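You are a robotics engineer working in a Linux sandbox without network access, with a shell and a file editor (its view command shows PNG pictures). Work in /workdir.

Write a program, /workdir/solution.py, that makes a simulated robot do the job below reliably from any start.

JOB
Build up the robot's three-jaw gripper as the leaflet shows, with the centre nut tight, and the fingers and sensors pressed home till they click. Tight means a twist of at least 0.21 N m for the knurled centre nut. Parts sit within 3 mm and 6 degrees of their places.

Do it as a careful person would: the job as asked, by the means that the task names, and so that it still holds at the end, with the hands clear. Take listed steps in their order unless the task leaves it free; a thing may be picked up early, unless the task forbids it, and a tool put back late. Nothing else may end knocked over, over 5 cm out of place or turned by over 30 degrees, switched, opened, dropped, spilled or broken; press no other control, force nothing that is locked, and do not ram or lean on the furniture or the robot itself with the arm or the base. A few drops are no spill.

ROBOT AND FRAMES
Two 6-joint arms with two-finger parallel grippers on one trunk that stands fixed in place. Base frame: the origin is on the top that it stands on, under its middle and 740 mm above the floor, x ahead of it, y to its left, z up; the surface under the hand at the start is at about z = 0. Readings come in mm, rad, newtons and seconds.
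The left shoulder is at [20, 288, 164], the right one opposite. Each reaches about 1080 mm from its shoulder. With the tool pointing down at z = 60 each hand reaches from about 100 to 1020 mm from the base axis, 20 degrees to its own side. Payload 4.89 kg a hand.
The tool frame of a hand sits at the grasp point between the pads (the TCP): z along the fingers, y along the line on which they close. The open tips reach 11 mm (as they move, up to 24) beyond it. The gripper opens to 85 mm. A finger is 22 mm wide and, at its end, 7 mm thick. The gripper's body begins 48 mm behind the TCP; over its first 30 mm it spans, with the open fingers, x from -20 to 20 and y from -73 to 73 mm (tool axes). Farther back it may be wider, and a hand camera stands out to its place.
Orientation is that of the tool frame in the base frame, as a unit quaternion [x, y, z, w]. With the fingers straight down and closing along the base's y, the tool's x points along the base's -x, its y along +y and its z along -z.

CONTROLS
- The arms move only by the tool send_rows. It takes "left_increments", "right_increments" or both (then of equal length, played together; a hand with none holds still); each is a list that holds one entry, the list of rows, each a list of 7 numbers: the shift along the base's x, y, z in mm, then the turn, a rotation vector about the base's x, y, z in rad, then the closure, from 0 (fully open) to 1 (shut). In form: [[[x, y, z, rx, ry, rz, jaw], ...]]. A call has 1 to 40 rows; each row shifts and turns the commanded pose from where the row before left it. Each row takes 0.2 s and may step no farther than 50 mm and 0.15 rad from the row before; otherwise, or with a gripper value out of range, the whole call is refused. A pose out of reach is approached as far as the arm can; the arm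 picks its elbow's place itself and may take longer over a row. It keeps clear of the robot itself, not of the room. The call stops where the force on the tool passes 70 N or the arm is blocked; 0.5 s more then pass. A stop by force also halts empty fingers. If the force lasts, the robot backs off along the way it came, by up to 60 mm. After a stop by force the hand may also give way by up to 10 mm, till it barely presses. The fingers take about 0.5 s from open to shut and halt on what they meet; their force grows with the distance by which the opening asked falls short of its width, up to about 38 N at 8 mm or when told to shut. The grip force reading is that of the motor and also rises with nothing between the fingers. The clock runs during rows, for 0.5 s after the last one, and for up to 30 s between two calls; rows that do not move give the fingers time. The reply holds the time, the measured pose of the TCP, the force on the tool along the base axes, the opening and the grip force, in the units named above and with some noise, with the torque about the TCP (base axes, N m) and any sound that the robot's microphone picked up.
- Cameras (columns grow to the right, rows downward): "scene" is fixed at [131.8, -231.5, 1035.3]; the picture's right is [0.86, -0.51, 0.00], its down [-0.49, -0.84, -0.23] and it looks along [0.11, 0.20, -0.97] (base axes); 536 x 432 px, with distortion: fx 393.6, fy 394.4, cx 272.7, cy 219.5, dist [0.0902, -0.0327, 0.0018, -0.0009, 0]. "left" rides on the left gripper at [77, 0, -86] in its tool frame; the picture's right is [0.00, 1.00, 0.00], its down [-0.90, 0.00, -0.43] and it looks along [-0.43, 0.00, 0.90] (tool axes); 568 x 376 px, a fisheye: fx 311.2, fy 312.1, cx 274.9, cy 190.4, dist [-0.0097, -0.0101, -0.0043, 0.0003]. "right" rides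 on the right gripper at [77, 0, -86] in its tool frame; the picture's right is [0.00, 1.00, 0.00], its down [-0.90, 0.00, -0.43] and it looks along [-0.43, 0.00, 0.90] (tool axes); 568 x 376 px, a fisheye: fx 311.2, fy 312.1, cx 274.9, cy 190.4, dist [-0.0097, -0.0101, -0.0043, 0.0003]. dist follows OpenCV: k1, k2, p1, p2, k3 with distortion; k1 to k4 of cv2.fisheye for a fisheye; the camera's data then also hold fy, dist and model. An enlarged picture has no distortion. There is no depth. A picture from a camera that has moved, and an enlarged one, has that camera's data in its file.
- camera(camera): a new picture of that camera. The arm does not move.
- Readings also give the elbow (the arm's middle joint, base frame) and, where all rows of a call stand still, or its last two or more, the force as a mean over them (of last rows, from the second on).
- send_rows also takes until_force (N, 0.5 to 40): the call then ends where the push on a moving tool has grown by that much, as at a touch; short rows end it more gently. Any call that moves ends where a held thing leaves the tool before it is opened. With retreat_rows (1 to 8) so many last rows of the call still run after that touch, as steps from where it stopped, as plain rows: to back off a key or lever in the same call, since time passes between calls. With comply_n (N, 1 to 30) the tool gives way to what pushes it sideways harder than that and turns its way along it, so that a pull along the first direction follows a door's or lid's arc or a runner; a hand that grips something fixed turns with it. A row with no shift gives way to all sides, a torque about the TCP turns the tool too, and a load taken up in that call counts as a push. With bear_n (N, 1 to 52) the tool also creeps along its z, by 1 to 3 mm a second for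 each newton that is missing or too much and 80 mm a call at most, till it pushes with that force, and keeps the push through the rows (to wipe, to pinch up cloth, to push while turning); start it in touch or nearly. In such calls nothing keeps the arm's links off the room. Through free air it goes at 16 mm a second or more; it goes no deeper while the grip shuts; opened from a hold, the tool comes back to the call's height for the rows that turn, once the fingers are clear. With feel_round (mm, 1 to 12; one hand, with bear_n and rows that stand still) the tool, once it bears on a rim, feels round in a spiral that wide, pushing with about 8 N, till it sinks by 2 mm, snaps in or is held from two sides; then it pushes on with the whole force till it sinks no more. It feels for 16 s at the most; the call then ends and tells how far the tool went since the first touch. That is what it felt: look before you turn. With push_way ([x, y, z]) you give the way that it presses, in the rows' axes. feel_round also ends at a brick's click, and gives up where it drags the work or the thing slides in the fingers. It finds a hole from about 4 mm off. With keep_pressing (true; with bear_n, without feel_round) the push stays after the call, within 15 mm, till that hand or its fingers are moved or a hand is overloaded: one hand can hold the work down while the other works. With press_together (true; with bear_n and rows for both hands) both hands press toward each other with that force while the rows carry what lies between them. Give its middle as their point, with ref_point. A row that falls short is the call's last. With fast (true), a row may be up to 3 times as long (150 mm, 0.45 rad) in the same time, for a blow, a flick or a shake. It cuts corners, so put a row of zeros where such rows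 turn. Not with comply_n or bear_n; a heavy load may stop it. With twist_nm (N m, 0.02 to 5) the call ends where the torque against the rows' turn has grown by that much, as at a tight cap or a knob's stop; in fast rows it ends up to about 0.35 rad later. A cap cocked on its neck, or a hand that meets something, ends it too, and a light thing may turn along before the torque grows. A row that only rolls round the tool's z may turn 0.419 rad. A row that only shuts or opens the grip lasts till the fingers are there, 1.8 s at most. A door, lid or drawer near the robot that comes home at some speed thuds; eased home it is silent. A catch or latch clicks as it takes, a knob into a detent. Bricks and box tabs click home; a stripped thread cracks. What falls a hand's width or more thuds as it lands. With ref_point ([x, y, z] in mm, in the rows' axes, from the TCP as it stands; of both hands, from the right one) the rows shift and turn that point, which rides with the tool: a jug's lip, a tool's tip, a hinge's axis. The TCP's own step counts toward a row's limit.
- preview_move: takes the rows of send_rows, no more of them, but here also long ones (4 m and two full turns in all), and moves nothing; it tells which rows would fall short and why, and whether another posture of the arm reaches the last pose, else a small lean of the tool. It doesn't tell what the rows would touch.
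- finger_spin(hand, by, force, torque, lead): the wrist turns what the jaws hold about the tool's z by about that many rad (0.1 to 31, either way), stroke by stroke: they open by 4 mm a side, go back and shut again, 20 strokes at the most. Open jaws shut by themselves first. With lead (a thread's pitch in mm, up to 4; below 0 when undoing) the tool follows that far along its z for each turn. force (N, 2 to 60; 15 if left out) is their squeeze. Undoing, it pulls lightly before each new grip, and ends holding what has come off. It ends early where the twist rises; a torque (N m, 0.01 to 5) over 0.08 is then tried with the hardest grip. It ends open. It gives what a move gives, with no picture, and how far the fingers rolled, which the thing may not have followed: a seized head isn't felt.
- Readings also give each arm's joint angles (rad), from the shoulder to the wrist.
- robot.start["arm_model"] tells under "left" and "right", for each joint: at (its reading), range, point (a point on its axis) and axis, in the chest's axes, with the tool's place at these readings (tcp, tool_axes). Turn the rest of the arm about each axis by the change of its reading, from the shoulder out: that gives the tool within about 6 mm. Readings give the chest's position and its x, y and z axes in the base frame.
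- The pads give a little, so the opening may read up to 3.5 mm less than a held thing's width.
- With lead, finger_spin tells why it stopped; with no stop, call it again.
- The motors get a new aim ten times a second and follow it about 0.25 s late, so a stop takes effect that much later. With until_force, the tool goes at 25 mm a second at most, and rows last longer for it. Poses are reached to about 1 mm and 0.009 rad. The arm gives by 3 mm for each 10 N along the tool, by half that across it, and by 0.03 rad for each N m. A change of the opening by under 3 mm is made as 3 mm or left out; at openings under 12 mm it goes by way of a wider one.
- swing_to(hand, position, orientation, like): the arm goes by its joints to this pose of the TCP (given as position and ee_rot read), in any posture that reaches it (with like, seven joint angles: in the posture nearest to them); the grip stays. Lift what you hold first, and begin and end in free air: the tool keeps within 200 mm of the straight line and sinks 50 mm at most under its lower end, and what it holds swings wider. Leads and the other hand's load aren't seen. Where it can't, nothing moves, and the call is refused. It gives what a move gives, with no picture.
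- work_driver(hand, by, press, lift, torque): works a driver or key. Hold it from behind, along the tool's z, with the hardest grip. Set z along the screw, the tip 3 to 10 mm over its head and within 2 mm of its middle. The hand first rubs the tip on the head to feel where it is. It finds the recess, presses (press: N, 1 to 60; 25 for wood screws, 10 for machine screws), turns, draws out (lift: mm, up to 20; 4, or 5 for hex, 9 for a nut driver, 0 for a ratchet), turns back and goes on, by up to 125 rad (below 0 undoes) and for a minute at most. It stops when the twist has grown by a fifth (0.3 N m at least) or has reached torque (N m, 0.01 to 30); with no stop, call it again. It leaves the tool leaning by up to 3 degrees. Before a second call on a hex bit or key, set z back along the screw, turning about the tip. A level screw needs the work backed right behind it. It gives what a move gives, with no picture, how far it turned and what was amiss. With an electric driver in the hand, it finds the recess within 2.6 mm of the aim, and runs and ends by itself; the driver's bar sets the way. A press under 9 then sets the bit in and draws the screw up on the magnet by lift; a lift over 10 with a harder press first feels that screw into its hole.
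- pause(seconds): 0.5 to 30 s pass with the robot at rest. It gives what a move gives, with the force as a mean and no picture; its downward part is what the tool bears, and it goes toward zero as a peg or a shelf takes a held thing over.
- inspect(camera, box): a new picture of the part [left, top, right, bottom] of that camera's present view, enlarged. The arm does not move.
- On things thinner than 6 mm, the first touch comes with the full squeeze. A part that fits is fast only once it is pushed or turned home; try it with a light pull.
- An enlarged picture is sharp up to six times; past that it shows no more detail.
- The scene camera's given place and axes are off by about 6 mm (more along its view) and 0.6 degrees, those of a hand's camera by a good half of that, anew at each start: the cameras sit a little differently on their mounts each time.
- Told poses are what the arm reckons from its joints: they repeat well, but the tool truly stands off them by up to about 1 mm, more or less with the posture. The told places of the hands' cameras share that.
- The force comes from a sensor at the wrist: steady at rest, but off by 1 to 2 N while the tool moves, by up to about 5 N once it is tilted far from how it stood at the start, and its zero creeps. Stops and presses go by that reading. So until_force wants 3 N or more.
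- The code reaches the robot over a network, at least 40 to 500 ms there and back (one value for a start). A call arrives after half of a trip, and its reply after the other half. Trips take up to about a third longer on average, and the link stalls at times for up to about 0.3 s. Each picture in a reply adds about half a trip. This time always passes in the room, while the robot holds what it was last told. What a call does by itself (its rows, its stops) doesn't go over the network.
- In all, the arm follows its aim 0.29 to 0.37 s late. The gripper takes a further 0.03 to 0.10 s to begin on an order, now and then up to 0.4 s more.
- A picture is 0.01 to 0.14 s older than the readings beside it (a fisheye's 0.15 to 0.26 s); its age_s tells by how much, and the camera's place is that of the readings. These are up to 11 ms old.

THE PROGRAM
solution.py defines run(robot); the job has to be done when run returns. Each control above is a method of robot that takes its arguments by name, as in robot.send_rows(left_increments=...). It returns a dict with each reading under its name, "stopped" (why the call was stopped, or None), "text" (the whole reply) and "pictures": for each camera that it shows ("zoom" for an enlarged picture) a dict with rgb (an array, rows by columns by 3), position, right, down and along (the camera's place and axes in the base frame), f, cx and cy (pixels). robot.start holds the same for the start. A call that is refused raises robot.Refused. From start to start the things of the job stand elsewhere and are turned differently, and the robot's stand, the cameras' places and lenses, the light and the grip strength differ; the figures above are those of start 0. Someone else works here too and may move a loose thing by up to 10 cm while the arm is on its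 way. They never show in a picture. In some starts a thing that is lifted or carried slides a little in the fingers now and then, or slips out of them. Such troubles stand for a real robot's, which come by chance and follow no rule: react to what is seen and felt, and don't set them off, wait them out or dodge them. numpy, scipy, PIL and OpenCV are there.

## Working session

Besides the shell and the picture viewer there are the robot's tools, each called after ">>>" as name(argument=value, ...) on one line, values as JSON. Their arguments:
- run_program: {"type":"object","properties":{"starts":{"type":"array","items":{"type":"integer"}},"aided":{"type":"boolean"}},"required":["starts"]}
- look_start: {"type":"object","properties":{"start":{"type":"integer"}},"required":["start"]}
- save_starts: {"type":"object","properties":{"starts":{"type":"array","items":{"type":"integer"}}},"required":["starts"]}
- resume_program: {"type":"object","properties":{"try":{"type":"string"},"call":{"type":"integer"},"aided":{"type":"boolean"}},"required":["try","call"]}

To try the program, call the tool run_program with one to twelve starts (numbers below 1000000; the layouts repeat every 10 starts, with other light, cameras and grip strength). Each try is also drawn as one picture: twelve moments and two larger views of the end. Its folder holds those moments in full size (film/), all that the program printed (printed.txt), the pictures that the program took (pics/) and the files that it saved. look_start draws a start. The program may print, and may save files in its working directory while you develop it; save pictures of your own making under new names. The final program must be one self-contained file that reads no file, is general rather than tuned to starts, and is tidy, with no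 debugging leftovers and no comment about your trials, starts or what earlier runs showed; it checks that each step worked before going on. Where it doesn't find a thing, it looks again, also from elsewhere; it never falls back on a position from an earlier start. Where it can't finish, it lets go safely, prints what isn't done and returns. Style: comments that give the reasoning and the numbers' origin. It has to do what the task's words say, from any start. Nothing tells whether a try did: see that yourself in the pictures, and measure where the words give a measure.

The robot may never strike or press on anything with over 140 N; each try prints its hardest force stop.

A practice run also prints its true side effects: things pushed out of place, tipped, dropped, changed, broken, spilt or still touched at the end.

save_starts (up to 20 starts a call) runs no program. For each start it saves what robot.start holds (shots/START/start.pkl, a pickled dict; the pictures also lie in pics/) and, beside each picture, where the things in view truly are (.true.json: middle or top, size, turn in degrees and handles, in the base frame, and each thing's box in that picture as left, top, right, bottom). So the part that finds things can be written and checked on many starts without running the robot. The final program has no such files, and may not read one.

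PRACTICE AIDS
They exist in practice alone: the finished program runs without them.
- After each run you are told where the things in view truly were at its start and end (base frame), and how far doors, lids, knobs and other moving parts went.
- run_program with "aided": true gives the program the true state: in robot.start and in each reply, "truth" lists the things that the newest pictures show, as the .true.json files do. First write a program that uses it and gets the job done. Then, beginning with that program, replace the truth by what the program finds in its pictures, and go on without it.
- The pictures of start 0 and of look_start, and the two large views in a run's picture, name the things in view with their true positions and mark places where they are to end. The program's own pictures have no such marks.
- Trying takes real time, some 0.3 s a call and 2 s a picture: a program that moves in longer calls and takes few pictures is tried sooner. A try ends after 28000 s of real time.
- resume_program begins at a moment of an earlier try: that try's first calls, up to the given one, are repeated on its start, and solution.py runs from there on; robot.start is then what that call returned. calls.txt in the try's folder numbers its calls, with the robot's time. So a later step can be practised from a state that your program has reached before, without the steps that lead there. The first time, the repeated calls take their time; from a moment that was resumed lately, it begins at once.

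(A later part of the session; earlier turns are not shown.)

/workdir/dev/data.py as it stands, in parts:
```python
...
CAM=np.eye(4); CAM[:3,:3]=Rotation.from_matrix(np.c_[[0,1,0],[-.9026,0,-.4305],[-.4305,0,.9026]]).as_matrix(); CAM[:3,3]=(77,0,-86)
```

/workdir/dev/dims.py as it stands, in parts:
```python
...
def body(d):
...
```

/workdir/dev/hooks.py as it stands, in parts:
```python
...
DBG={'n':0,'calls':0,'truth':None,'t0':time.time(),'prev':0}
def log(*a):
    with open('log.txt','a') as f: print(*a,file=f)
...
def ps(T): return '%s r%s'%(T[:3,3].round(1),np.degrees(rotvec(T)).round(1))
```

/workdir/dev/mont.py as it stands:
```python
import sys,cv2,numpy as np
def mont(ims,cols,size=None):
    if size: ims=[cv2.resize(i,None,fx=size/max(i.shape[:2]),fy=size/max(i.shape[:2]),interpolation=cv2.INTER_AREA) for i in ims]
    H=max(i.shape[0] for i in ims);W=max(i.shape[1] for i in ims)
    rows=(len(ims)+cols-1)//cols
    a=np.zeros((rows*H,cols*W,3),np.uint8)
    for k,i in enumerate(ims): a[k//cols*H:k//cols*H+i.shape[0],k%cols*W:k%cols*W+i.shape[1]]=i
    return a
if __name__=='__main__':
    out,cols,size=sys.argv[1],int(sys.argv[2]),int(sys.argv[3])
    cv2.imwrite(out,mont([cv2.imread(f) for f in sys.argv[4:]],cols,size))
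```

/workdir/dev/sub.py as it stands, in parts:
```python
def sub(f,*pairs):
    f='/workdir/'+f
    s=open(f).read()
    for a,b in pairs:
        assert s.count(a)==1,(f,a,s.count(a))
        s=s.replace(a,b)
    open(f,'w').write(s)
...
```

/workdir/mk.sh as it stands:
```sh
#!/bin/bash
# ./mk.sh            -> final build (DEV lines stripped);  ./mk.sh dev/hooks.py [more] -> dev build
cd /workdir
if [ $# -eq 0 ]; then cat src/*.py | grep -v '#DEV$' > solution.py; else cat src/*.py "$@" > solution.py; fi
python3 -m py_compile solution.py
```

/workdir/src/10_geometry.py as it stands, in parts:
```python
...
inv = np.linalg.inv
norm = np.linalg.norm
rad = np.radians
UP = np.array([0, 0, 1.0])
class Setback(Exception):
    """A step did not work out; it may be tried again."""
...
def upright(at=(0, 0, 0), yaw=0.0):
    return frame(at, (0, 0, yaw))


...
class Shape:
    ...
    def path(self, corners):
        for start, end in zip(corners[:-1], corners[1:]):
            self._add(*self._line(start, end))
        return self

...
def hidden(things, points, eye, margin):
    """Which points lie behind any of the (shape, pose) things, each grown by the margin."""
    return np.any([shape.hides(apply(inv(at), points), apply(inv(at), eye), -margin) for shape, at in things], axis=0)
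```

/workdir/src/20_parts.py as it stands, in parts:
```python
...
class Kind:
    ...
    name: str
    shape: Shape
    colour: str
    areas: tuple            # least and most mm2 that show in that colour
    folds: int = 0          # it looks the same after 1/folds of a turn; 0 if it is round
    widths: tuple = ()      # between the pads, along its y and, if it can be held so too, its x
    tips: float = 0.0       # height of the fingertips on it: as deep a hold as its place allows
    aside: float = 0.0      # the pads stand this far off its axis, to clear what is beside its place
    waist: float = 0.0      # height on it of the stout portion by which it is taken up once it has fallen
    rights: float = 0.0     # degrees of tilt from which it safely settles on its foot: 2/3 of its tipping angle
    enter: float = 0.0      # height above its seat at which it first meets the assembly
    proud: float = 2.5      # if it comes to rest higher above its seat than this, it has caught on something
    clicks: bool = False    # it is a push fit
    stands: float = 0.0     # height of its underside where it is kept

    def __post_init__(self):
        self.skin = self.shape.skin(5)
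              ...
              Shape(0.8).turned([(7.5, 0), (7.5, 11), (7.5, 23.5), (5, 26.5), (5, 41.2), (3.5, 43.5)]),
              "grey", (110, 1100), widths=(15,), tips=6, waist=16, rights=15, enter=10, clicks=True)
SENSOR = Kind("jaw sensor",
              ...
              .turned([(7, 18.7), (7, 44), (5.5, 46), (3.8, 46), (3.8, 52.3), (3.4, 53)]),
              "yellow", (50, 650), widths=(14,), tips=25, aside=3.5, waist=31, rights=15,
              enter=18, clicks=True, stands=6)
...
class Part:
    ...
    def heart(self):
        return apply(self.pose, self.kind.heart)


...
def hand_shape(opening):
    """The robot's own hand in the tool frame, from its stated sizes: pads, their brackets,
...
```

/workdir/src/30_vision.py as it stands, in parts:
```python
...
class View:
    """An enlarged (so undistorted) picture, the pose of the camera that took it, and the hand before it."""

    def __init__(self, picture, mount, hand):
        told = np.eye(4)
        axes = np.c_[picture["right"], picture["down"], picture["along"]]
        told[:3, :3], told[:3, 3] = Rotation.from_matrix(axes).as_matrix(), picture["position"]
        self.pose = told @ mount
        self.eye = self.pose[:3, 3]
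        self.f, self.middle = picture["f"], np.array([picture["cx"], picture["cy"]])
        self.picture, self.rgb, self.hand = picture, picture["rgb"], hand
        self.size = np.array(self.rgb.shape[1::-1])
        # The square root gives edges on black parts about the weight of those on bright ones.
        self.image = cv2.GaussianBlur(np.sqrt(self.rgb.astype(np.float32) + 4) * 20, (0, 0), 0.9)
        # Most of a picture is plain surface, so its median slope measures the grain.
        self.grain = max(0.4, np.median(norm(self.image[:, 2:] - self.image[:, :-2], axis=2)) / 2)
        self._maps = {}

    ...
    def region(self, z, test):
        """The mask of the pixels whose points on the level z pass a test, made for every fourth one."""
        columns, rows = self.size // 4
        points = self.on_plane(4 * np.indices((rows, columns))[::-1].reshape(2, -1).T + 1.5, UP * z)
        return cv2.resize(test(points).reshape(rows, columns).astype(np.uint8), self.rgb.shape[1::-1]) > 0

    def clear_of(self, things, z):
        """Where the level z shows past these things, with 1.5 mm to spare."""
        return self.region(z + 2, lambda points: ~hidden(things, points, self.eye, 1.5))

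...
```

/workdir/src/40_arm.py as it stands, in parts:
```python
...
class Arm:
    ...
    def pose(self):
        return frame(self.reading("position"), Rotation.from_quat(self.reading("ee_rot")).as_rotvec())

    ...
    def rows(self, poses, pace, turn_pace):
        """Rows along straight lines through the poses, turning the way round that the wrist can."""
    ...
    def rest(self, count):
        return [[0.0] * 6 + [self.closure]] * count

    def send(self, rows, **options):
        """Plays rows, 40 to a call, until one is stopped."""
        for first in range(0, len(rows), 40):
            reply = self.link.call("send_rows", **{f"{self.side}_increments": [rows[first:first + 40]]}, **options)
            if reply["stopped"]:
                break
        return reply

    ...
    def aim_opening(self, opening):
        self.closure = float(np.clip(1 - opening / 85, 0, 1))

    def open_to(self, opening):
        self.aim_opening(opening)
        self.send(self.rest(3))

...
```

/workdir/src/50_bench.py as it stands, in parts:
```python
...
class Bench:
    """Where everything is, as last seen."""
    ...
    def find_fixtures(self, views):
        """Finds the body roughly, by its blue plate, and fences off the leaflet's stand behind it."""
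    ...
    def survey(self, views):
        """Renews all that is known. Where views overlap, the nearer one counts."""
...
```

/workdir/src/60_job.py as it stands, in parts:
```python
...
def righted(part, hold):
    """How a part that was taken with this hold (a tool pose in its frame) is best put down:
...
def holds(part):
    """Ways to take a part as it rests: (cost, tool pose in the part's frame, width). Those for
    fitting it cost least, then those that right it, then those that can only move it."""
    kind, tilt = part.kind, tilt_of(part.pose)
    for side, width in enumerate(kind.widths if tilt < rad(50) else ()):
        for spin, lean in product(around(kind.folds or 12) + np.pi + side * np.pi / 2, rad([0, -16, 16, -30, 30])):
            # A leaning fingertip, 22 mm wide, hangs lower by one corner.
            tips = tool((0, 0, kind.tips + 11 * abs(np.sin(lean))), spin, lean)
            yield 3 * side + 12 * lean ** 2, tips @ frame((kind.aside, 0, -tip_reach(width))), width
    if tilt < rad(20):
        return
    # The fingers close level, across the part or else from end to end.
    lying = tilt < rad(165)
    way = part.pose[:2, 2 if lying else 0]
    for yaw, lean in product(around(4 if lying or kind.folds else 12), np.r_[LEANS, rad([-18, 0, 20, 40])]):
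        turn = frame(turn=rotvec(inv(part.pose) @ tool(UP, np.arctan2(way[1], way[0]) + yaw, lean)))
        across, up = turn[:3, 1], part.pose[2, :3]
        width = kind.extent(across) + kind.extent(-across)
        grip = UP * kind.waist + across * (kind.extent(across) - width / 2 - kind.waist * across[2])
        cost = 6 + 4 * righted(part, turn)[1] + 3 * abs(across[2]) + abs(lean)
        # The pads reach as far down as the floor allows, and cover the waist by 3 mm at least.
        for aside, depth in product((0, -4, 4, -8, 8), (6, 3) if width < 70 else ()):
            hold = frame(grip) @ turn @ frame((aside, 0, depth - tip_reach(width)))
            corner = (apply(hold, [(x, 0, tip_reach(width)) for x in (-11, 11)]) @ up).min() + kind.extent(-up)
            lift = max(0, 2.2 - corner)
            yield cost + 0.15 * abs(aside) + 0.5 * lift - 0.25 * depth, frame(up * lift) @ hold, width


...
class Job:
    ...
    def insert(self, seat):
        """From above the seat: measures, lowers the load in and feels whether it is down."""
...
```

```bash
cd /workdir && sed -n 330,620p src/60_job.py; cat dev/hooks.py dev/data.py dev/t_holds.py dev/sub.py dev/lg.sh
```

```text
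        """Measures how the part sits in the fingers, where, once lifted, it may have slid down or swung."""
        self.feel_load()
        arm, shape = self.arm, self.load.kind.shape
        pads = arm.pose @ frame((0, 0, tip_reach(arm.opening) - 5))
        known = arm.pose @ self.held
        slides = range(-6, 16, 3) if lifted else [0]
        pose, share = locate(view, shape, [raised(known, -slide) for slide in slides], 3.5,
                             (2, 1.5, 2, 0.003, 0.003, 0.01), axes=pads)
        guesses = [raised(pads @ frame(turn=(0, swing, 0)) @ inv(pads) @ known, -slide)
                   for swing in rad(np.arange(-30, 31, 6)) for slide in slides]
        swung, swung_share = locate(view, shape, guesses, 7, (2, 1.5, 2, 0.02, 0.1, 0.02), axes=pads)
        log('  in hand', ps(inv(known) @ pose), round(share, 2), '| swung', ps(inv(known) @ swung), round(swung_share, 2), arm.opening)  #DEV
        # Gleams on a part's edges can look like a swing of up to 4 degrees.
        if swung_share > share + 0.1 and norm(rotvec(inv(known) @ swung)) > rad(5):
            pose, share = swung, swung_share
        overlay('hand', view, (shape, pose, []))  #DEV
        if share < SURE - 0.1:
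            return
        # The picture gives the distance along the line of sight to only about 4 mm. So on that line
        # the part is put at the height where it rests or, if lifted, straight below where it was.
        shift = (pose @ inv(known) @ pads - pads)[:3, 3]
        shift -= pads[:3, 1] * (shift @ pads[:3, 1])
        sight, sigma = unit(pads[:3, 3] - view.eye), (0.3, 0.3, 1.2) if lifted else (1, 1, 0.3)
        miss, slope = shift / sigma, sight / sigma
        along = -miss @ slope / (slope @ slope + 1 / 4 ** 2)
        self.held = inv(arm.pose) @ frame(along * sight) @ pose
        log('  slide' if lifted else '  ref', (pads[:3, :3].T @ (shift + along * sight)).round(1), 'swing', np.degrees(pads[:3, :3].T @ rotvec(pose @ inv(known))).round(1), round(share, 2)); held_truth(self, known)  #DEV

    def let_go(self):
        """Opens just wide enough and draws the hand straight up."""
        self.arm.open_to(self.arm.opening + 7)
        self.load = None
        self.arm.move(raised(self.arm.pose, 50), pace=12)

    def free_places(self, up):
        """Poses on open spots of the bench for the load, with that side of it up, the roomiest first."""
        now, kind = self.arm.pose @ self.held, self.load.kind
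        level = Rotation.align_vectors([UP], [now[:3, :3] @ up])[0] * Rotation.from_matrix(now[:3, :3])
        spots = [np.array([x, y, kind.extent(-up)]) for x in range(160, 401, 40) for y in range(-280, 281, 40)
                 if norm((x, y) - self.arm.foot) > 330]
        spots.sort(key=lambda spot: 0.1 * norm(spot - now[:3, 3]) - min(self.bench.gap(spot[None]), kind.radius + 75))
        return [upright(spot, yaw) @ frame(turn=level.as_rotvec()) for spot in spots[:3] for yaw in around(12)]

    def set_down(self):
        """Puts the load down, as nearly upright as its hold allows. A sensor can't stand on the
        bench: it goes back into its block, or lies as it lay."""
        arm, part, kind = self.arm, self.load, self.load.kind
        up = part.pose[2, :3] if kind is SENSOR else righted(part, inv(self.held))[0]
        homing = kind is SENSOR and up[2] > 0.9
        options = []
        for place in [part.pose @ upright(yaw=yaw) for yaw in around(12)] if homing else self.free_places(up):
            # A part that is left lying needs room beyond its head for the hand that rights it.
            after = tool(place[:3, 3] + 25 * UP, np.arctan2(-place[1, 2], -place[0, 2]), LEANS[0])
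            cost = 2 * self.bench.crowding(after) - min(self.room(after, 45), 10) / 5 if up[2] < 0.5 else 0
            if self.room(raised(place, 3) @ inv(self.held), arm.opening + 7) > (0 if homing else 5):
                options.append((cost, place @ inv(self.held), place))
        route, option = self.choose(options)
        if not route:
            raise Setback(f"there is no room to put the {kind.name} down")
        self.carry(*route[:-1], raised(route[-1], 40))
        self.see_load(self.look_at_load())
        arm.move(raised(option[2], 25) @ inv(self.held), pace=12)
        arm.lower(29, 2, 4)
        if homing and self.height(option[2]) > 6:
            arm.press(8, feel_round=3)
        log('  set down', ps(arm.pose @ self.held), 'tilt', round(np.degrees(np.arccos(min(1, up[2])))), 'height', round(self.height(option[2]), 1))  #DEV
        self.bench.loose.append(Part(kind, arm.pose @ self.held))
        self.let_go()

    # ---- fitting parts

    def held_well(self, goal):
        """Whether the hand has room at this pose. The nut, to be spun, has to be on the tool's axis too."""
        if self.load.kind is NUT and (tilt_of(goal @ DOWN) > rad(3) or norm(self.held[:2, 3]) > 2.5):
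            return False
        return self.room(raised(goal, 4), self.arm.opening + 7) > -1

    def seat_options(self, seat):
        """Tool poses that bring the load to its seat with room for the hand."""
        kind, options = self.load.kind, []
        place = self.bench.body @ seat
        # A part that was taken up at a slant is stood on the bench first, if it can stand.
        if righted(self.load, inv(self.held))[1] or (tilt_of(self.held @ DOWN) > rad(20) and kind is not SENSOR):
            return options
        if not kind.folds:
            # A round part's own turn is of no account: start with the camera outboard of the seat.
            place = place @ upright(yaw=np.pi - yaw_of(inv(self.held) @ DOWN))
        for spin in around(kind.folds or 24):
            pose = place @ upright(yaw=spin) @ inv(self.held)
            room = self.room(raised(pose, 3), self.arm.opening + 7)
            # From outboard nothing on the body stands between the camera and a seat off the middle.
            inboard = 1 + np.cos(yaw_of(pose @ DOWN) - yaw_of(self.bench.body @ seat))
            if self.held_well(pose):
                options.append((inboard * (norm(seat[:2, 3]) > 1) - min(room, 2), pose))
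        return options

    def see_seat(self, view, seat):
        """Where the seat is, measured in the same picture as the load."""
        bench, load = self.bench, [(self.load.kind.shape, self.arm.pose @ self.held)]
        body, share = refine([view], BODY, bench.body, (0.4, 0.4, 0.2, 0.001, 0.001, 0.002),
                             bench.things()[1:] + load, reaches=NEAR[1:])
        log('  body', ps(inv(bench.body) @ body), round(share, 2))  #DEV
        items = [(BODY, body, bench.things()[1:] + load)]  #DEV
        place = (body if share > SURE else bench.body) @ seat
        if self.load.kind is FINGER:
            # A jaw has over 1 mm of play along its slot, so the finger is aimed at the pin itself.
            at = min((at for kind, at in bench.fitted if kind is JAW), key=lambda at: norm((at - seat)[:2, 3]))
            jaw, share = locate(view, JAW.shape, [bench.body @ at], 2.5, (1, 1, 0.2, 0.002, 0.002, 0.02),
                                bench.things(but=at) + load)
            log('  jaw', ps(inv(bench.body @ at) @ jaw), round(share, 2))  #DEV
            items.append((JAW.shape, jaw, bench.things(but=at) + load))  #DEV
            if share > SURE - 0.1:
                place[:2, 3] = jaw[:2, 3]
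        overlay('seat', view, *items)  #DEV
        return place

    def height(self, place):
        """How far the load's underside is above its place."""
        self.feel_load()
        return (self.arm.pose @ self.held)[2, 3] - place[2, 3]

    def insert(self, seat):
        """From above the seat: measures, lowers the load in and feels whether it is down."""
        arm, kind = self.arm, self.load.kind
        view = self.look_at_load(apply(self.bench.body @ seat, UP * kind.enter))
        self.see_load(view)
        place = self.see_seat(view, seat)
        goal = place @ inv(self.held)
        if not self.held_well(goal):
            raise Setback(f"the {kind.name} has turned in the fingers")
        arm.move(raised(goal, kind.enter + 12), pace=10)
        if not arm.lower(9, 3, 5):
            arm.line_up(raised(goal, kind.enter + 3))
            arm.lower(kind.enter + 7, 2, 5)
        log('  touch', ps(inv(place) @ arm.pose @ self.held), 'call', DBG['calls'])  #DEV
        if self.height(place) > kind.proud:
            arm.press(10, feel_round=2.5)
            arm.ease()
            log('  felt', ps(inv(place) @ arm.pose @ self.held))  #DEV
        # It may have slid a little since the picture; what counts is that it is well past the rim.
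        return self.height(place) < min(kind.proud + 3.5, kind.enter - 0.5)

    def bring(self, kind, seat):
        """Fetches a part and puts it into its seat. The hand still holds it."""
        self.fetch(kind)
        route, _ = self.choose(self.seat_options(seat))
        if not route:
            raise Setback(f"the {kind.name} has to be put down for a better hold")
        seat = inv(self.bench.body) @ route[-1] @ self.held
        self.link.heard = ""
        for route in (route[:-1], [], []):
            self.carry(*route, raised(self.bench.body @ seat, kind.enter + 22) @ inv(self.held))
            if self.insert(seat):
                return
        raise Setback(f"the {kind.name} does not go in")

    def reach_down(self, point, opening):
        """Brings the empty hand's fingertips straight down to a point on the assembly, or to a touch."""
        poses = [tool(point + UP * tip_reach(opening), yaw) for yaw in around(12)]
        route, _ = self.choose([(-min(self.room(pose, opening), 3), pose) for pose in poses])
        if not route:
            raise Setback("the hand can't get to the assembly")
        self.arm.aim_opening(opening)
        self.arm.move(*route[:-1], raised(route[-1], 25))
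        self.arm.lower(25, 3, 5)

    def press_home(self, kind, place):
        """Presses till it clicks. Push fits take 24 N at most; where the pads slip on the part
        before that, the shut fingertips press on its top."""
        arm = self.arm
        if self.load:
            for force in (20, 24, 28):
                if not self.link.clicked():
                    arm.press(force)
            arm.ease()
            self.let_go()
        if not self.link.clicked():
            self.reach_down(apply(place, UP * kind.extent(UP)), 0)
            arm.press(32)
            arm.ease()
            arm.move(raised(arm.pose, 40), pace=12)
        if not self.link.clicked():
            raise Setback(f"the {kind.name} has not clicked")

    def tighten(self, place):
        """Runs the nut down the M8 stud (1.25 mm pitch), then proves its twist with a stroke of its own."""
        arm, width = self.arm, NUT.widths[0]
        # The hand sinks by about 4 mm in a call; put back to this height, it stays above the jaws' pins.
        tips = apply(place, UP * (NUT.tips + 3))
        if not self.load:
            self.reach_down(tips + 4 * UP, width + SPARE)
        self.load = None        # it stays on the stud from here on
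        for _ in range(6):
            reply = self.link.call("finger_spin", hand=arm.side, by=31, force=20, torque=1.3 * TIGHT, lead=1.25)
            arm.aim_opening(width + SPARE)
            roll = np.clip(arm.roll(arm.pose), -2, 2)
            arm.move(tool(tips + UP * tip_reach(width), arm.heading(arm.pose) + roll))
            truth(self.link, 'knurled')  #DEV
            if "stopped" in reply["text"]:
                arm.open_to(0)
                gripped = abs(arm.opening - width) < 3.5
                stop = gripped and arm.send([[0, 0, 0, 0, 0, -0.02, 1]] * 30, twist_nm=1.2 * TIGHT)["stopped"]
                arm.open_to(width + SPARE)
                if not gripped:
                    break
                if stop and "torque" in stop:
                    arm.move(raised(arm.pose, 50), pace=12)
                    return
        raise Setback("the centre nut does not come tight")

    def seated(self, kind, seat, leeway):
        """Looks, from up to three sides, whether such a part sits within leeway mm and 5 degrees of
        that place. The camera looks at a slant, so a part that sits too high shows off to one side."""
        place, eyes = self.bench.body @ seat, []
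        # The body is modelled without its slots; set 1.5 mm lower, it lets the tops of what is in them show.
        others = [(BODY, raised(self.bench.body, -1.5))] + self.bench.assembly()[1:]
        for _ in range(3):
            if eyes or norm((self.arm.pose - place)[:2, 3]) > 15:
                self.turn_to(apply(place, kind.heart), eyes)
            view = self.arm.look(apply(place, kind.skin), 14)
            pose, share = locate(view, kind.shape, [place], 3, (1, 1, 0.1, 0.01, 0.01, 0.03), others)
            log('  seated', ps(inv(place) @ pose), round(share, 2))  #DEV
            overlay('seated', view, (kind.shape, pose, others))  #DEV
            error = inv(place) @ pose
            if share > SURE and norm(error[:3, 3]) < leeway and norm(rotvec(error)) < rad(5):
                return True
            eyes.append(view.eye)
        return False

    def fit_part(self, kind, seat):
        # After a setback the part may be there already: the nut anywhere along its thread.
        if not (self.setbacks and self.arm and self.seated(kind, raised(seat, 3.5 * (kind is NUT)), 3)):
            self.bring(kind, seat)
        if kind is NUT:
            self.tighten(self.bench.body @ seat)
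        elif kind.clicks:
            self.press_home(kind, self.bench.body @ seat)
        elif self.load:
            self.let_go()
        # The job allows 3 mm. Jaws and fingers have 1.4 mm of play, the parts on the stud next to none.
        if not self.seated(kind, seat, 2.5 if norm(seat[:2, 3]) > 1 else 1.7):
            raise Setback(f"the {kind.name} does not show in its place")
        truth(self.link, kind.name)  #DEV
        self.bench.fitted.append((kind, seat))

    # ---- setbacks

    def recover(self):
        """Gets the hand empty and up in free air."""
        if self.load:
            self.arm.send(self.arm.rest(2))
            if self.arm.opening > 2:
                self.set_down()
            else:
                # Where it fell, and what it hit, is not known: the bench has to be looked over anew.
                self.load, self.bench.loose = None, []
        if self.arm:
            self.arm.move(self.over(self.arm.pose))

    def attempt(self, step, *arguments):
        """Tries a step till it works. Righting a fallen part alone can take four rounds."""
        for self.setbacks in range(10):
            try:
                if self.setbacks or self.load:
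                    self.recover()
                step(*arguments)
                return True
            except Setback as setback:
                print(f"Setback: {setback}")
                log('SETBACK', setback, 'call', DBG['calls']); setback_dump(self, arguments)  #DEV
        return False


def run(robot):
    job = Job(robot)
    if job.attempt(job.prepare):
        for kind, seat in STEPS:
            snapshot(job)  #DEV
            if not job.attempt(job.fit_part, kind, seat):
                break
    if not job.attempt(job.use, None):
        print("Not done: the hand could not be brought clear.")
    left = [kind.name for kind, _ in STEPS[len(job.bench.fitted):]]
    print("Not done: " + ", ".join(left) if left else "The gripper is built up.")

# ======== dev hooks
import pickle, time, re
np.set_printoptions(precision=2, suppress=True, linewidth=200)
DBG={'n':0,'calls':0,'truth':None,'t0':time.time(),'prev':0}
def log(*a):
    with open('log.txt','a') as f: print(*a,file=f)
_call=Link.call
def _dbg_call(self,control,**a):
    DBG['calls']+=1
    r=_call(self,control,**a)
    if r.get('truth'): DBG['truth']=r['truth']
    if control=='preview_move' and 'fall short' in r['text']:
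        m=re.search(r'\(row \d+: ([^;]*)',r['text']); log('      preview:',m.group(1) if m else r['text'][:200])
    if control=='inspect': DBG['pic']=(r['pictures']['zoom'],a)
    if 'left_position' in r and control not in ('preview_move','inspect','camera'):
        extra=[l for l in r['text'].split('\n') if not l.startswith(('t:','left_','right_','chest','left joints','right joints','head pan'))]
        txt=' | '.join(extra)[:520]
        if extra and not (len(extra)==1 and 'as much as was asked' in txt): log('   #%d t=%.0f %s: %s'%(DBG['calls'],r['t'],control,txt))
    return r
Link.call=_dbg_call
def truth(link,name,scene=False):
    if 'truth' not in link.robot.start: return
    if scene or name=='knurled': link.call('camera',camera='scene' if scene else DBG['job'].arm.side)
    log('  truth',[(t['centre'],t['foot_top_z'],t['yaw'],t['tilt']) for t in DBG['truth'] if name in t['name']])
def held_truth(job,known):
    if 'truth' not in job.link.robot.start: return
    k=job.load.kind; T=job.arm.pose; c=(0,0,k.skin[:,2].max()/2); est=apply(T@job.held,c)
    ts=[t for t in DBG['truth'] if k.name in t['name']]
    if not ts: return
    t=min(ts,key=lambda t:norm(t['centre']-est))
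    log('  TRUE-known',(T[:3,:3].T@(t['centre']-apply(known,c))).round(1),'TRUE-est',(T[:3,:3].T@(t['centre']-est)).round(1),'tilt',t['tilt'])
def snapshot(job,tag=None):
    DBG['job']=job
    if not tag: log('=== step',len(job.bench.fitted),'call',DBG['calls'],'t=%.0f real=%.0f'%(job.link.now['t'],time.time()-DBG['t0']))
    b=job.bench
    pickle.dump(dict(call=DBG['calls'],arm=job.arm and job.arm.side,arms={a.side:(a.mount,a.body,a.closure,a.camera) for a in job.arms},body=b.body,cones=b.furniture.cones,
        fitted=[(k.name,p) for k,p in b.fitted],load=job.load and (job.load.kind.name,job.load.pose,job.held),loose=[(p.kind.name,p.pose,p.share) for p in b.loose]),open('snap%02d.pkl'%(DBG['calls']+1000 if tag else len(b.fitted)),'wb'))
def setback_dump(job,arguments):
    k=arguments[0].name if arguments and arguments[0] else None
    if k: truth(job.link,k,True); snapshot(job,'back')
def study_dump(job,part,views,others,best):
    ts=[t for t in DBG['truth'] or [] if norm(np.subtract(t['centre'],part.patch))<40] if 'truth' in job.link.robot.start else []
    ts.sort(key=lambda t:norm(np.subtract(t['centre'],part.patch)))
    log('  TRUE',[(t['name'].split()[-1],t['centre'],t['tilt']) for t in ts[:1]])
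    for i,v in enumerate(views): overlay('study%d'%i,v,(best.kind.shape,best.pose,others))
    b=job.bench
    pickle.dump(dict(pics=[v.picture for v in views],mount=job.arm.mount,hands=[v.hand[1] for v in views],part=(part.kind.name,part.pose,part.patch),truth=ts,body=b.body,
        fitted=[(k.name,p) for k,p in b.fitted],loose=[(p.kind.name,p.pose,p.share) for p in b.loose]),open('study%04d.pkl'%DBG['calls'],'wb'))
def overlay(name,view,*items):
    im=np.ascontiguousarray(view.rgb[:,:,::-1])
    for shape,pose,others in items:
        pts,px,n=view.outline(shape,pose,others)
        if len(px)==0: continue
        w=max(.2*view.scale(pose[:3,3]),1.9)
        d,s=view.nearest_edges(px,n,w)
        for p,ok in zip(px,(abs(d)<.6*w)&(s>.5)):
            cv2.circle(im,(int(round(p[0]*16)),int(round(p[1]*16))),14,(0,255,0) if ok else (0,0,255),-1,cv2.LINE_AA,4)
    cv2.putText(im,'%d %s'%(DBG['calls'],name),(4,22),0,.8,(0,255,255),2)
    cv2.imwrite('o%04d_%s.jpg'%(DBG['calls'],name.replace(' ','_')),im)
def ps(T): return '%s r%s'%(T[:3,3].round(1),np.degrees(rotvec(T)).round(1))
import sys,os,pickle,json,time,glob,re; sys.path.insert(0,'/workdir');sys.path.insert(0,'/workdir/dev'); os.chdir('/tmp')
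from solution import *
from mont import mont
def views(run):
    d=f'/workdir/runs/{run}'
    calls=[int(l.split()[0]) for l in open(d+'/calls.txt') if 'inspect' in l]
    pics=sorted(glob.glob(d+'/pics/*_zoom.png'),key=lambda f:int(os.path.basename(f).split('_')[0])); assert len(calls)==len(pics),(len(calls),len(pics))
    out={}
    for c,p in zip(calls,pics):
        j=json.load(open(p[:-3]+'json')); j['rgb']=cv2.imread(p)[:,:,::-1]; out[c]=j
    return out
CAM=np.eye(4); CAM[:3,:3]=Rotation.from_matrix(np.c_[[0,1,0],[-.9026,0,-.4305],[-.4305,0,.9026]]).as_matrix(); CAM[:3,3]=(77,0,-86)
from data import *
for s in range(10,20):
    d=pickle.load(open(f'/workdir/runs/010_start{s}/survey.pkl','rb'))
    vs=[View(d[k],np.eye(4),None) for k in ('left','right')]
    for v in vs: v.hand=(hand_shape(87),v.pose@inv(CAM))
    b=Bench([np.array([60,420.]),np.array([60,-420.])]); b.find_fixtures(vs); b.body=upright((260,-50 if b.body[1,3]<-25 else 0,68)); t=time.time(); b.survey(vs)
    print(s,len(b.loose),sorted(p.kind.name.split()[-1][:2] for p in b.loose),round(time.time()-t,1))
for k,tilt,spin in ((FINGER,90,0),(SENSOR,90,0),(JAW,90,90),(JAW,108,0),(NUT,90,0),(NUT,180,0),(RING,129,0),(RING,90,0),(RING,180,0)):
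    T=frame(turn=(0,rad(tilt),0))@upright(yaw=rad(spin)); p=Part(k,raised(T,k.extent(-T[2,:3])))
    H=sorted(holds(p),key=lambda h:h[0]); print(k.name,tilt,len(H))
    for c,h,w in H[:2]:
        g=p.pose@h; up,ft=righted(p,h); corners=apply(h,[(x,0,tip_reach(w)) for x in (-11,11)])
        print('   cost %.1f w %.1f lean %d waist in pad'%(c,w,np.degrees(np.arcsin(g[2,0]))),(apply(inv(h),UP*k.waist)-(0,0,tip_reach(w))).round(1),'release tilt %d final %d corner above floor at place %.1f'%(np.degrees(np.arccos(min(1,up[2]))),np.degrees(ft),(corners@up).min()+k.extent(-up)))
def sub(f,*pairs):
    f='/workdir/'+f
    s=open(f).read()
    for a,b in pairs:
        assert s.count(a)==1,(f,a,s.count(a))
        s=s.replace(a,b)
    open(f,'w').write(s)
def between(f,a,b,new):
    f='/workdir/'+f
    s=open(f).read(); i=s.index(a); j=s.index(b,i+1) if b else len(s)
    open(f,'w').write(s[:i]+new+s[j:])
#!/bin/bash
# compact view of a log
sed -e 's/\[ */[/g; s/  */ /g; s/ \]/]/g; s/-0\. /0 /g; s/-0\.\]/0]/g; s/\. / /g; s/\.\]/]/g; s/\.0\([],)]\)/\1/g' "$1/log.txt" | tr -d "'"
```

```bash
cd /workdir && python3 - <<'E'
import sys; sys.path.insert(0,'dev')
from sub import *
sub('src/30_vision.py',('def __init__(self, picture, mount, hand):','def __init__(self, picture, mount, hand=None):'))
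E
./mk.sh dev/hooks.py
cat > dev/t_sv.py <<'E'
from data import *
fs=[]
for s in range(10,20):
    d=pickle.load(open(f'/workdir/runs/010_start{s}/survey.pkl','rb'))
    vs=[View(d[k],np.eye(4),None) for k in ('left','right')]
    for v in vs: v.hand=(hand_shape(87),v.pose@inv(CAM))
    b=Bench([np.array([60,420.]),np.array([60,-420.])]) if 0 else Bench([np.array([20,288.]),np.array([20,-288.])]); b.find_fixtures(vs); b.body=upright((260,-50 if b.body[1,3]<-25 else 0,68)); t=time.time(); DBG['calls']=s; b.survey(vs)
    print(s,len(b.loose),[(p.kind.name.split()[-1][:2],*p.heart[:2].round().astype(int).tolist()) for p in b.loose if p.kind.colour=='grey'],round(time.time()-t,1))
E
python3 - <<'E'
import pickle,glob
d=pickle.load(open(sorted(glob.glob('/workdir/shots/*/start.pkl'))[0],'rb'))
print(d['arm_model']['left']['point'][0],d['arm_model']['right']['point'][0])
E
cd dev && python3 t_sv.py
```

```text
[60.0, 420.0, 0.0] [60.0, -420.0, 0.0]
10 12 [('fi', 136, -149), ('nu', 148, 186), ('fi', 176, -274), ('nu', 217, -19), ('fi', 249, 1), ('fi', 287, -324), ('nu', 150, 488)] 0.3
11 17 [('nu', 123, 111), ('bl', 139, 233), ('fi', 204, -164), ('fi', 258, 24), ('nu', 195, -41), ('fi', 215, -370), ('fi', 243, -100), ('fi', 306, -351), ('fi', 268, -122), ('nu', 158, 488)] 0.3
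12 21 [('nu', 105, 116), ('fi', 195, 53), ('bl', 192, 305), ('fi', 195, -56), ('nu', 201, 2), ('fi', 270, -74), ('fi', 219, -359), ('fi', 262, -58), ('fi', 298, -254), ('fi', 317, -211), ('fi', 268, 72), ('fi', 305, -75), ('nu', 160, 485), ('fi', 506, 206)] 0.3
13 16 [('nu', 100, 117), ('bl', 118, 234), ('fi', 196, -4), ('fi', 264, -103), ('fi', 235, -224), ('fi', 193, -34), ('nu', 215, -116), ('fi', 256, 14), ('nu', 322, -99), ('fi', 292, -411)] 0.3
14 17 [('bl', 134, 240), ('fi', 182, -246), ('fi', 219, -188), ('fi', 189, -4), ('nu', 200, 20), ('fi', 275, 81), ('nu', 248, 188), ('fi', 254, -65), ('fi', 250, 70), ('fi', 288, -316), ('nu', 153, 488)] 0.3
15 19 [('fi', 113, -202), ('fi', 202, -55), ('fi', 189, 5), ('fi', 218, -246), ('bl', 181, 316), ('nu', 241, 177), ('fi', 251, 64), ('fi', 324, -35), ('nu', 152, 487), ('nu', 161, -489), ('fi', 353, -334), ('nu', 560, 204)] 0.3
16 18 [('fi', 99, -117), ('bl', 109, 217), ('fi', 152, -299), ('fi', 196, -60), ('fi', 225, 44), ('fi', 233, -183), ('nu', 208, 167), ('fi', 248, 84), ('nu', 192, 15), ('nu', 297, 67), ('nu', 314, -61)] 0.3
17 17 [('fi', 72, -144), ('bl', 169, 304), ('nu', 205, 60), ('fi', 260, -143), ('nu', 197, -3), ('fi', 169, -374), ('fi', 265, -75), ('fi', 318, 50), ('fi', 262, 71), ('nu', 345, 256)] 0.3
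18 16 [('fi', 95, -166), ('fi', 195, -56), ('fi', 188, 16), ('bl', 150, 279), ('fi', 228, -165), ('nu', 203, 253), ('fi', 176, -364), ('fi', 250, 66), ('fi', 313, -62), ('nu', 152, 488)] 0.3
19 17 [('nu', 88, 143), ('fi', 151, -216), ('bl', 184, 311), ('nu', 193, 12), ('nu', 288, 58), ('fi', 244, -64), ('nu', 265, 69), ('fi', 314, -322), ('nu', 159, 487), ('fi', 550, -203)] 0.3
```

```bash
cd /workdir && python3 - <<'E'
import sys; sys.path.insert(0,'dev')
from sub import *
sub('src/30_vision.py',('''        """Where the level z shows past these things, with 1.5 mm to spare."""
        return self.region(z + 2, lambda points: ~hidden(things, points, self.eye, 1.5))''','''        """Where the level z shows past these things, with half a degree to spare."""
        return self.region(z + 2, lambda points: ~hidden(things, points, self.eye, rad(0.5) * (self.eye[2] - z)))'''))
sub('dev/t_sv.py',(" if 0 else Bench([np.array([20,288.]),np.array([20,-288.])])",""))
E
./mk.sh dev/hooks.py; cd dev && python3 t_sv.py; cd /tmp; python3 /workdir/dev/mont.py /tmp/m.png 3 520 o0012_sight.jpg o0015_sight.jpg o0016_sight.jpg
```

```text
10 13 [('fi', 136, -149), ('bl', 90, 292), ('nu', 148, 186), ('fi', 176, -274), ('fi', 251, 36), ('fi', 287, -324)] 0.3
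11 13 [('nu', 123, 111), ('bl', 138, 234), ('fi', 204, -164), ('fi', 188, -46), ('fi', 215, -370), ('fi', 306, -351)] 0.3
12 12 [('nu', 105, 116), ('bl', 192, 305), ('fi', 219, -359), ('fi', 298, -254), ('fi', 317, -211)] 0.2
13 13 [('nu', 100, 117), ('bl', 113, 248), ('fi', 107, -328), ('fi', 224, -133), ('fi', 235, -224), ('fi', 292, -411)] 0.3
14 13 [('bl', 127, 251), ('fi', 182, -246), ('fi', 219, -188), ('fi', 187, -4), ('nu', 248, 188), ('fi', 288, -316)] 0.2
15 12 [('fi', 113, -202), ('fi', 218, -246), ('bl', 182, 316), ('nu', 241, 177), ('fi', 353, -334)] 0.3
16 13 [('fi', 99, -117), ('bl', 106, 220), ('fi', 152, -299), ('fi', 186, 13), ('fi', 233, -183), ('nu', 208, 167)] 0.3
17 12 [('fi', 72, -144), ('bl', 163, 304), ('fi', 260, -143), ('fi', 169, -374), ('nu', 345, 256)] 0.3
18 13 [('fi', 95, -166), ('fi', 186, 43), ('bl', 142, 289), ('fi', 228, -165), ('nu', 203, 253), ('fi', 176, -364)] 0.3
19 13 [('nu', 88, 143), ('fi', 86, -282), ('fi', 151, -216), ('fi', 187, 2), ('bl', 184, 311), ('fi', 314, -322)] 0.3
```

View /tmp/m.png

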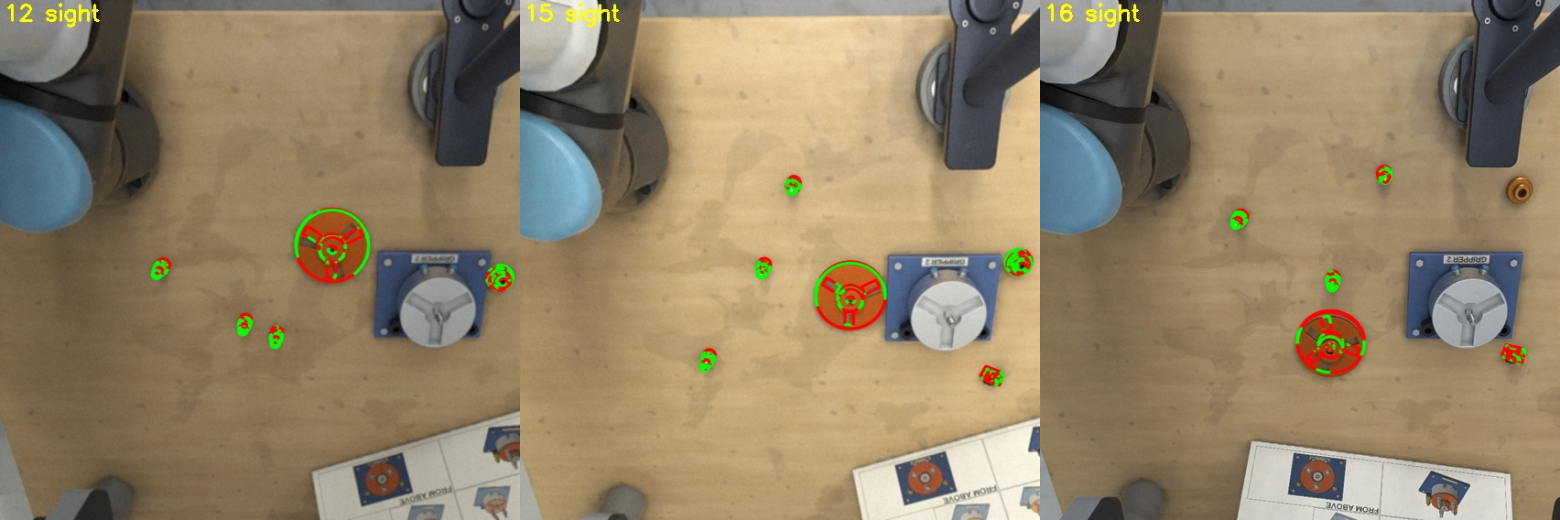

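```bash
cd /workdir && python3 - <<'E'
import sys; sys.path.insert(0,'dev')
from sub import *
sub('src/20_parts.py',('waist=16, rights=15','waist=21, rights=15'),('waist=31','waist=39'),
 ('# height on it of the stout portion by which it is taken up once it has fallen','# where it is taken once it has fallen: high on its stout portion, to leave room below'))
sub('src/60_job.py',('''        cost = 6 + 4 * righted(part, turn)[1] + 3 * abs(across[2]) + abs(lean)
''','''        released, settled = righted(part, turn)
        cost = 6 + 2 * norm(released - UP) + 2.5 * settled + 3 * abs(across[2]) + abs(lean)
'''))
E
cat > dev/drop.py <<'E'

# ======== practice only: lets go of a part in mid-carry, to exercise the recovery
_carry=Job.carry
def _drop_carry(self,*poses):
    if 'rng' not in DBG:
        DBG['rng']=np.random.default_rng(int(self.link.robot.start['pictures']['scene']['rgb'].astype(np.int64).sum())+globals().get('DROP_SEED',0)); DBG['dropped']=set()
    step=len(self.bench.fitted); rng=DBG['rng']
    if step not in DBG['dropped']:
        DBG['dropped'].add(step)
        if rng.random()<globals().get('DROP_P',0.4):
            arm=self.arm; rows=arm.rows(poses,20,.14); k=int(rng.integers(1,len(rows)))
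            arm.send(rows[:k]); arm.aim_opening(arm.opening+8)
            arm.send([r[:6]+[arm.closure] for r in rows[k:k+3]]+arm.rest(2)); arm.open_to(0)
            log('DROPPED at row',k,'of',len(rows),ps(arm.pose))
            raise Setback('practice drop')
    _carry(self,*poses)
Job.carry=_drop_carry
E
./mk.sh dev/hooks.py; cd dev; python3 t_holds.py | tail -27
```

```text
gripper finger 90 240
   cost 7.0 w 15.0 lean 54 waist in pad [-8.5  0.  -5.7] release tilt 0 final 0 corner above floor at place 5.2
   cost 7.0 w 15.0 lean -35 waist in pad [ 8.8 -0.  -4.9] release tilt 0 final 0 corner above floor at place 2.0
jaw sensor 90 240
   cost 7.1 w 14.0 lean -35 waist in pad [ 8. -0. -3.] release tilt 0 final 0 corner above floor at place 21.7
   cost 7.2 w 14.0 lean 54 waist in pad [-8.9  0.  -5.4] release tilt 0 final 0 corner above floor at place 23.2
base jaw 90 240
   cost 6.4 w 26.0 lean -18 waist in pad [ 0.1 -0.  -2.6] release tilt 16 final 0 corner above floor at place -1.1
   cost 6.7 w 26.0 lean 55 waist in pad [-8.1  0.  -5.9] release tilt 0 final 0 corner above floor at place -8.3
base jaw 108 240
   cost 5.7 w 16.0 lean -35 waist in pad [-0. -0. -6.] release tilt 17 final 0 corner above floor at place -1.3
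   cost 6.3 w 16.0 lean -35 waist in pad [ 4. -0. -6.] release tilt 17 final 0 corner above floor at place -4.6
centre nut 90 240
   cost 5.1 w 27.6 lean -35 waist in pad [-0. -0. -6.] release tilt 0 final 0 corner above floor at place -1.5
   cost 5.4 w 27.6 lean -18 waist in pad [ 0. -0. -6.] release tilt 16 final 0 corner above floor at place 0.7
centre nut 180 720
   cost 13.8 w 27.6 lean -35 waist in pad [ 8. -0. -3.] release tilt 90 final 90 corner above floor at place -3.5
   cost 13.8 w 27.6 lean -35 waist in pad [ 8. -0. -3.] release tilt 90 final 90 corner above floor at place -3.5
wedge ring 129 240
   cost 6.4 w 32.0 lean -35 waist in pad [ 0. -0. -6.] release tilt 38 final 0 corner above floor at place 3.1
   cost 6.8 w 32.0 lean 54 waist in pad [-0.  0. -6.] release tilt 39 final 0 corner above floor at place 4.3
wedge ring 90 240
   cost 5.1 w 32.0 lean -35 waist in pad [ 0. -0. -6.] release tilt 0 final 0 corner above floor at place -5.5
   cost 5.4 w 32.0 lean -18 waist in pad [-0. -0. -6.] release tilt 16 final 0 corner above floor at place -1.1
wedge ring 180 720
   cost 11.9 w 32.0 lean -35 waist in pad [-0. -0. -6.] release tilt 90 final 90 corner above floor at place 3.5
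   cost 11.9 w 32.0 lean -35 waist in pad [ 0.  0. -6.] release tilt 90 final 90 corner above floor at place 3.5
```

>>> run_program(starts=[31,32,33,35], aided=true)

```text
start 31: the program ran to its end; ended at 790 s after 322 calls; force stops 0; side effects: none; picture: runs/015_start31/film.png
truly, at the start (base frame, mm): bronze wedge ring middle [151.0, -26.0, 11.0], turned -82.0 degrees; base jaw middle [274.0, 91.0, 16.0], turned -121.0 degrees; base jaw middle [183.0, 36.0, 16.0], turned -128.0 degrees; base jaw middle [231.0, 147.0, 16.0], turned -87.0 degrees; slotted cover middle [294.0, -247.0, 9.0], turned -98.0 degrees; knurled centre nut middle [123.0, 113.0, 9.0], turned -93.0 degrees; gripper finger middle [198.0, -166.0, 22.0], turned -77.0 degrees; gripper finger middle [299.0, -352.0, 22.0], turned -68.0 degrees; gripper finger middle [209.0, -371.0, 22.0], turned -122.0 degrees; jaw sensor middle [148.0, 215.0, 33.0], turned -65.0 degrees; leaflet middle [648.0, -25.0, 133.0], turned -93.0 degrees; lid middle [615.0, -550.0, 160.0], turned -90.0 degrees; travel mug middle [615.0, -550.0, 77.0], turned -90.0 degrees
truly, at the end (base frame, mm): base jaw middle [245.0, -23.0, 72.0], turned 120.0 degrees; base jaw middle [292.0, -50.0, 72.0], turned 0.0 degrees; base jaw middle [245.0, -76.0, 72.0], turned 60.0 degrees; slotted cover middle [260.0, -49.0, 77.0], turned -90.0 degrees; knurled centre nut middle [260.0, -50.0, 95.0], turned -145.0 degrees; gripper finger middle [292.0, -50.0, 99.0], turned -167.0 degrees; gripper finger middle [245.0, -23.0, 99.0], turned 36.0 degrees; gripper finger middle [245.0, -76.0, 99.0], turned 58.0 degrees; jaw sensor middle [289.0, -100.0, 63.0], turned -35.0 degrees; jaw sensor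 middle [289.0, 0.0, 63.0], turned 50.0 degrees
Setback: the base jaw is no longer where it was
The gripper is built up.

start 32: the program ran to its end; ended at 895 s after 313 calls; force stops 0; side effects: none; picture: runs/015_start32/film.png
truly, at the start (base frame, mm): bronze wedge ring middle [236.0, 91.0, 11.0], turned -95.0 degrees; base jaw middle [252.0, 176.0, 16.0], turned -113.0 degrees; base jaw middle [205.0, 193.0, 16.0], turned -62.0 degrees; base jaw middle [159.0, 150.0, 16.0], turned -74.0 degrees; slotted cover middle [194.0, -136.0, 9.0], turned -74.0 degrees; knurled centre nut middle [103.0, 120.0, 9.0], turned -109.0 degrees; gripper finger middle [299.0, -257.0, 22.0], turned -105.0 degrees; gripper finger middle [318.0, -213.0, 22.0], turned -84.0 degrees; gripper finger middle [218.0, -362.0, 22.0], turned -78.0 degrees; jaw sensor middle [189.0, 329.0, 33.0], turned -94.0 degrees; jaw sensor middle [186.0, 285.0, 33.0], turned -94.0 degrees; lid middle [615.0, -500.0, 160.0], turned -90.0 degrees; leaflet middle [583.0, 65.0, 133.0], turned -70.0 degrees; travel mug middle [615.0, -500.0, 77.0], turned -90.0 degrees; tape measure middle [615.0, 430.0, 33.0], turned -65.0 degrees
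truly, at the end (base frame, mm): bronze wedge ring middle [260.0, 0.0, 67.0], turned -110.0 degrees; base jaw middle [245.0, 26.0, 72.0], turned 120.0 degrees; base jaw middle [245.0, -26.0, 72.0], turned -120.0 degrees; base jaw middle [292.0, 0.0, 72.0], turned 0.0 degrees; slotted cover middle [260.0, 0.0, 77.0], turned 30.0 degrees; knurled centre nut middle [260.0, 0.0, 95.0], turned -162.0 degrees; gripper finger middle [245.0, 26.0, 99.0], turned -104.0 degrees; gripper finger middle [292.0, 0.0, 99.0], turned 51.0 degrees; gripper finger middle [245.0, -26.0, 99.0], turned 98.0 degrees; jaw sensor middle [289.0, -50.0, 63.0], turned -93.0 degrees; jaw sensor middle [289.0, 50.0, 63.0], turned 57.0 degrees
The gripper is built up.

start 33: the program ran to its end; ended at 2240 s after 1837 calls; force stops 0; side effects: none; picture: runs/015_start33/film.png
truly, at the start (base frame, mm): bronze wedge ring middle [150.0, 32.0, 11.0], turned -120.0 degrees; base jaw middle [296.0, 88.0, 16.0], turned -117.0 degrees; base jaw middle [353.0, 143.0, 16.0], turned -68.0 degrees; base jaw middle [390.0, 260.0, 16.0], turned -93.0 degrees; slotted cover middle [372.0, -152.0, 9.0], turned -93.0 degrees; knurled centre nut middle [101.0, 114.0, 9.0], turned -93.0 degrees; gripper finger middle [233.0, -215.0, 22.0], turned -69.0 degrees; gripper finger middle [105.0, -319.0, 22.0], turned -61.0 degrees; gripper finger middle [287.0, -400.0, 22.0], turned -106.0 degrees; jaw sensor middle [111.0, 265.0, 33.0], turned -81.0 degrees; jaw sensor middle [118.0, 222.0, 33.0], turned -81.0 degrees; lid middle [615.0, -550.0, 160.0], turned -90.0 degrees; leaflet middle [629.0, -158.0, 133.0], turned -86.0 degrees; travel mug middle [615.0, -550.0, 77.0], turned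 -90.0 degrees
truly, at the end (base frame, mm): bronze wedge ring middle [260.0, -50.0, 67.0], turned -152.0 degrees; base jaw middle [291.0, -50.0, 72.0], turned -1.0 degrees; base jaw middle [244.0, -23.0, 72.0], turned 119.0 degrees; base jaw middle [244.0, -77.0, 72.0], turned -121.0 degrees; slotted cover middle [260.0, -50.0, 77.0], turned -91.0 degrees; knurled centre nut middle [260.0, -50.0, 95.0], turned -164.0 degrees; gripper finger middle [291.0, -50.0, 99.0], turned 172.0 degrees; gripper finger middle [105.0, -319.0, 22.0], turned -61.0 degrees; gripper finger middle [244.0, -23.0, 99.0], turned -90.0 degrees; jaw sensor middle [111.0, 265.0, 33.0], turned -81.0 degrees; jaw sensor middle [118.0, 222.0, 33.0], turned -81.0 degrees
Setback: stopped in row 5 (right hand): the held thing left the tool; the commanded pose is now the measured one
Setback: the centre nut has to be put down for a better hold
Setback: stopped in row 6 (right hand): the held thing left the tool; the commanded pose is now the measured one
Setback: no gripper finger was found within reach
Setback: no gripper finger was found within reach
Setback: no gripper finger was found within reach
Setback: no gripper finger was found within reach
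Setback: no gripper finger was found within reach
Setback: no gripper finger was found within reach
Setback: no gripper finger was found within reach
Setback: no gripper finger was found within reach
Setback: no gripper finger was found within reach
Setback: no gripper finger was found within reach
Not done: gripper finger, jaw sensor, jaw sensor

start 35: the program ran to its end; ended at 1139 s after 530 calls; force stops 0; side effects: none; picture: runs/015_start35/film.png
truly, at the start (base frame, mm): bronze wedge ring middle [210.0, 98.0, 11.0], turned -56.0 degrees; base jaw middle [385.0, 86.0, 16.0], turned -94.0 degrees; base jaw middle [289.0, 166.0, 16.0], turned -97.0 degrees; base jaw middle [376.0, 254.0, 16.0], turned -93.0 degrees; slotted cover middle [259.0, -124.0, 9.0], turned -101.0 degrees; knurled centre nut middle [243.0, 176.0, 9.0], turned -99.0 degrees; gripper finger middle [106.0, -196.0, 22.0], turned -97.0 degrees; gripper finger middle [210.0, -239.0, 22.0], turned -69.0 degrees; gripper finger middle [344.0, -328.0, 22.0], turned -62.0 degrees; jaw sensor middle [192.0, 327.0, 33.0], turned -123.0 degrees; jaw sensor middle [168.0, 291.0, 33.0], turned -123.0 degrees; lid middle [615.0, -500.0, 160.0], turned -90.0 degrees; travel mug middle [615.0, -500.0, 77.0], turned -90.0 degrees; leaflet middle [577.0, 110.0, 133.0], turned -71.0 degrees; tape measure middle [615.0, 430.0, 33.0], turned -65.0 degrees
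truly, at the end (base frame, mm): bronze wedge ring middle [260.0, 0.0, 67.0], turned -70.0 degrees; base jaw middle [291.0, 0.0, 72.0], turned 0.0 degrees; base jaw middle [245.0, 27.0, 72.0], turned 120.0 degrees; base jaw middle [244.0, -27.0, 72.0], turned -120.0 degrees; slotted cover middle [260.0, 0.0, 77.0], turned -90.0 degrees; knurled centre nut middle [260.0, 0.0, 95.0], turned -116.0 degrees; gripper finger middle [291.0, 0.0, 99.0], turned -118.0 degrees; gripper finger middle [245.0, 27.0, 99.0], turned 51.0 degrees; gripper finger middle [244.0, -27.0, 99.0], turned 138.0 degrees; jaw sensor middle [289.0, 50.0, 63.0], turned -64.0 degrees; jaw sensor middle [289.0, -50.0, 63.0], turned -93.0 degrees
Setback: the base jaw has to be put down for a better hold
Setback: the gripper finger has to be put down for a better hold
Setback: the left arm fell short
Setback: the gripper finger has to be put down for a better hold
Setback: the gripper finger has to be put down for a better hold
Setback: the gripper finger has to be put down for a better hold
Setback: the gripper finger has to be put down for a better hold
The gripper is built up.
```

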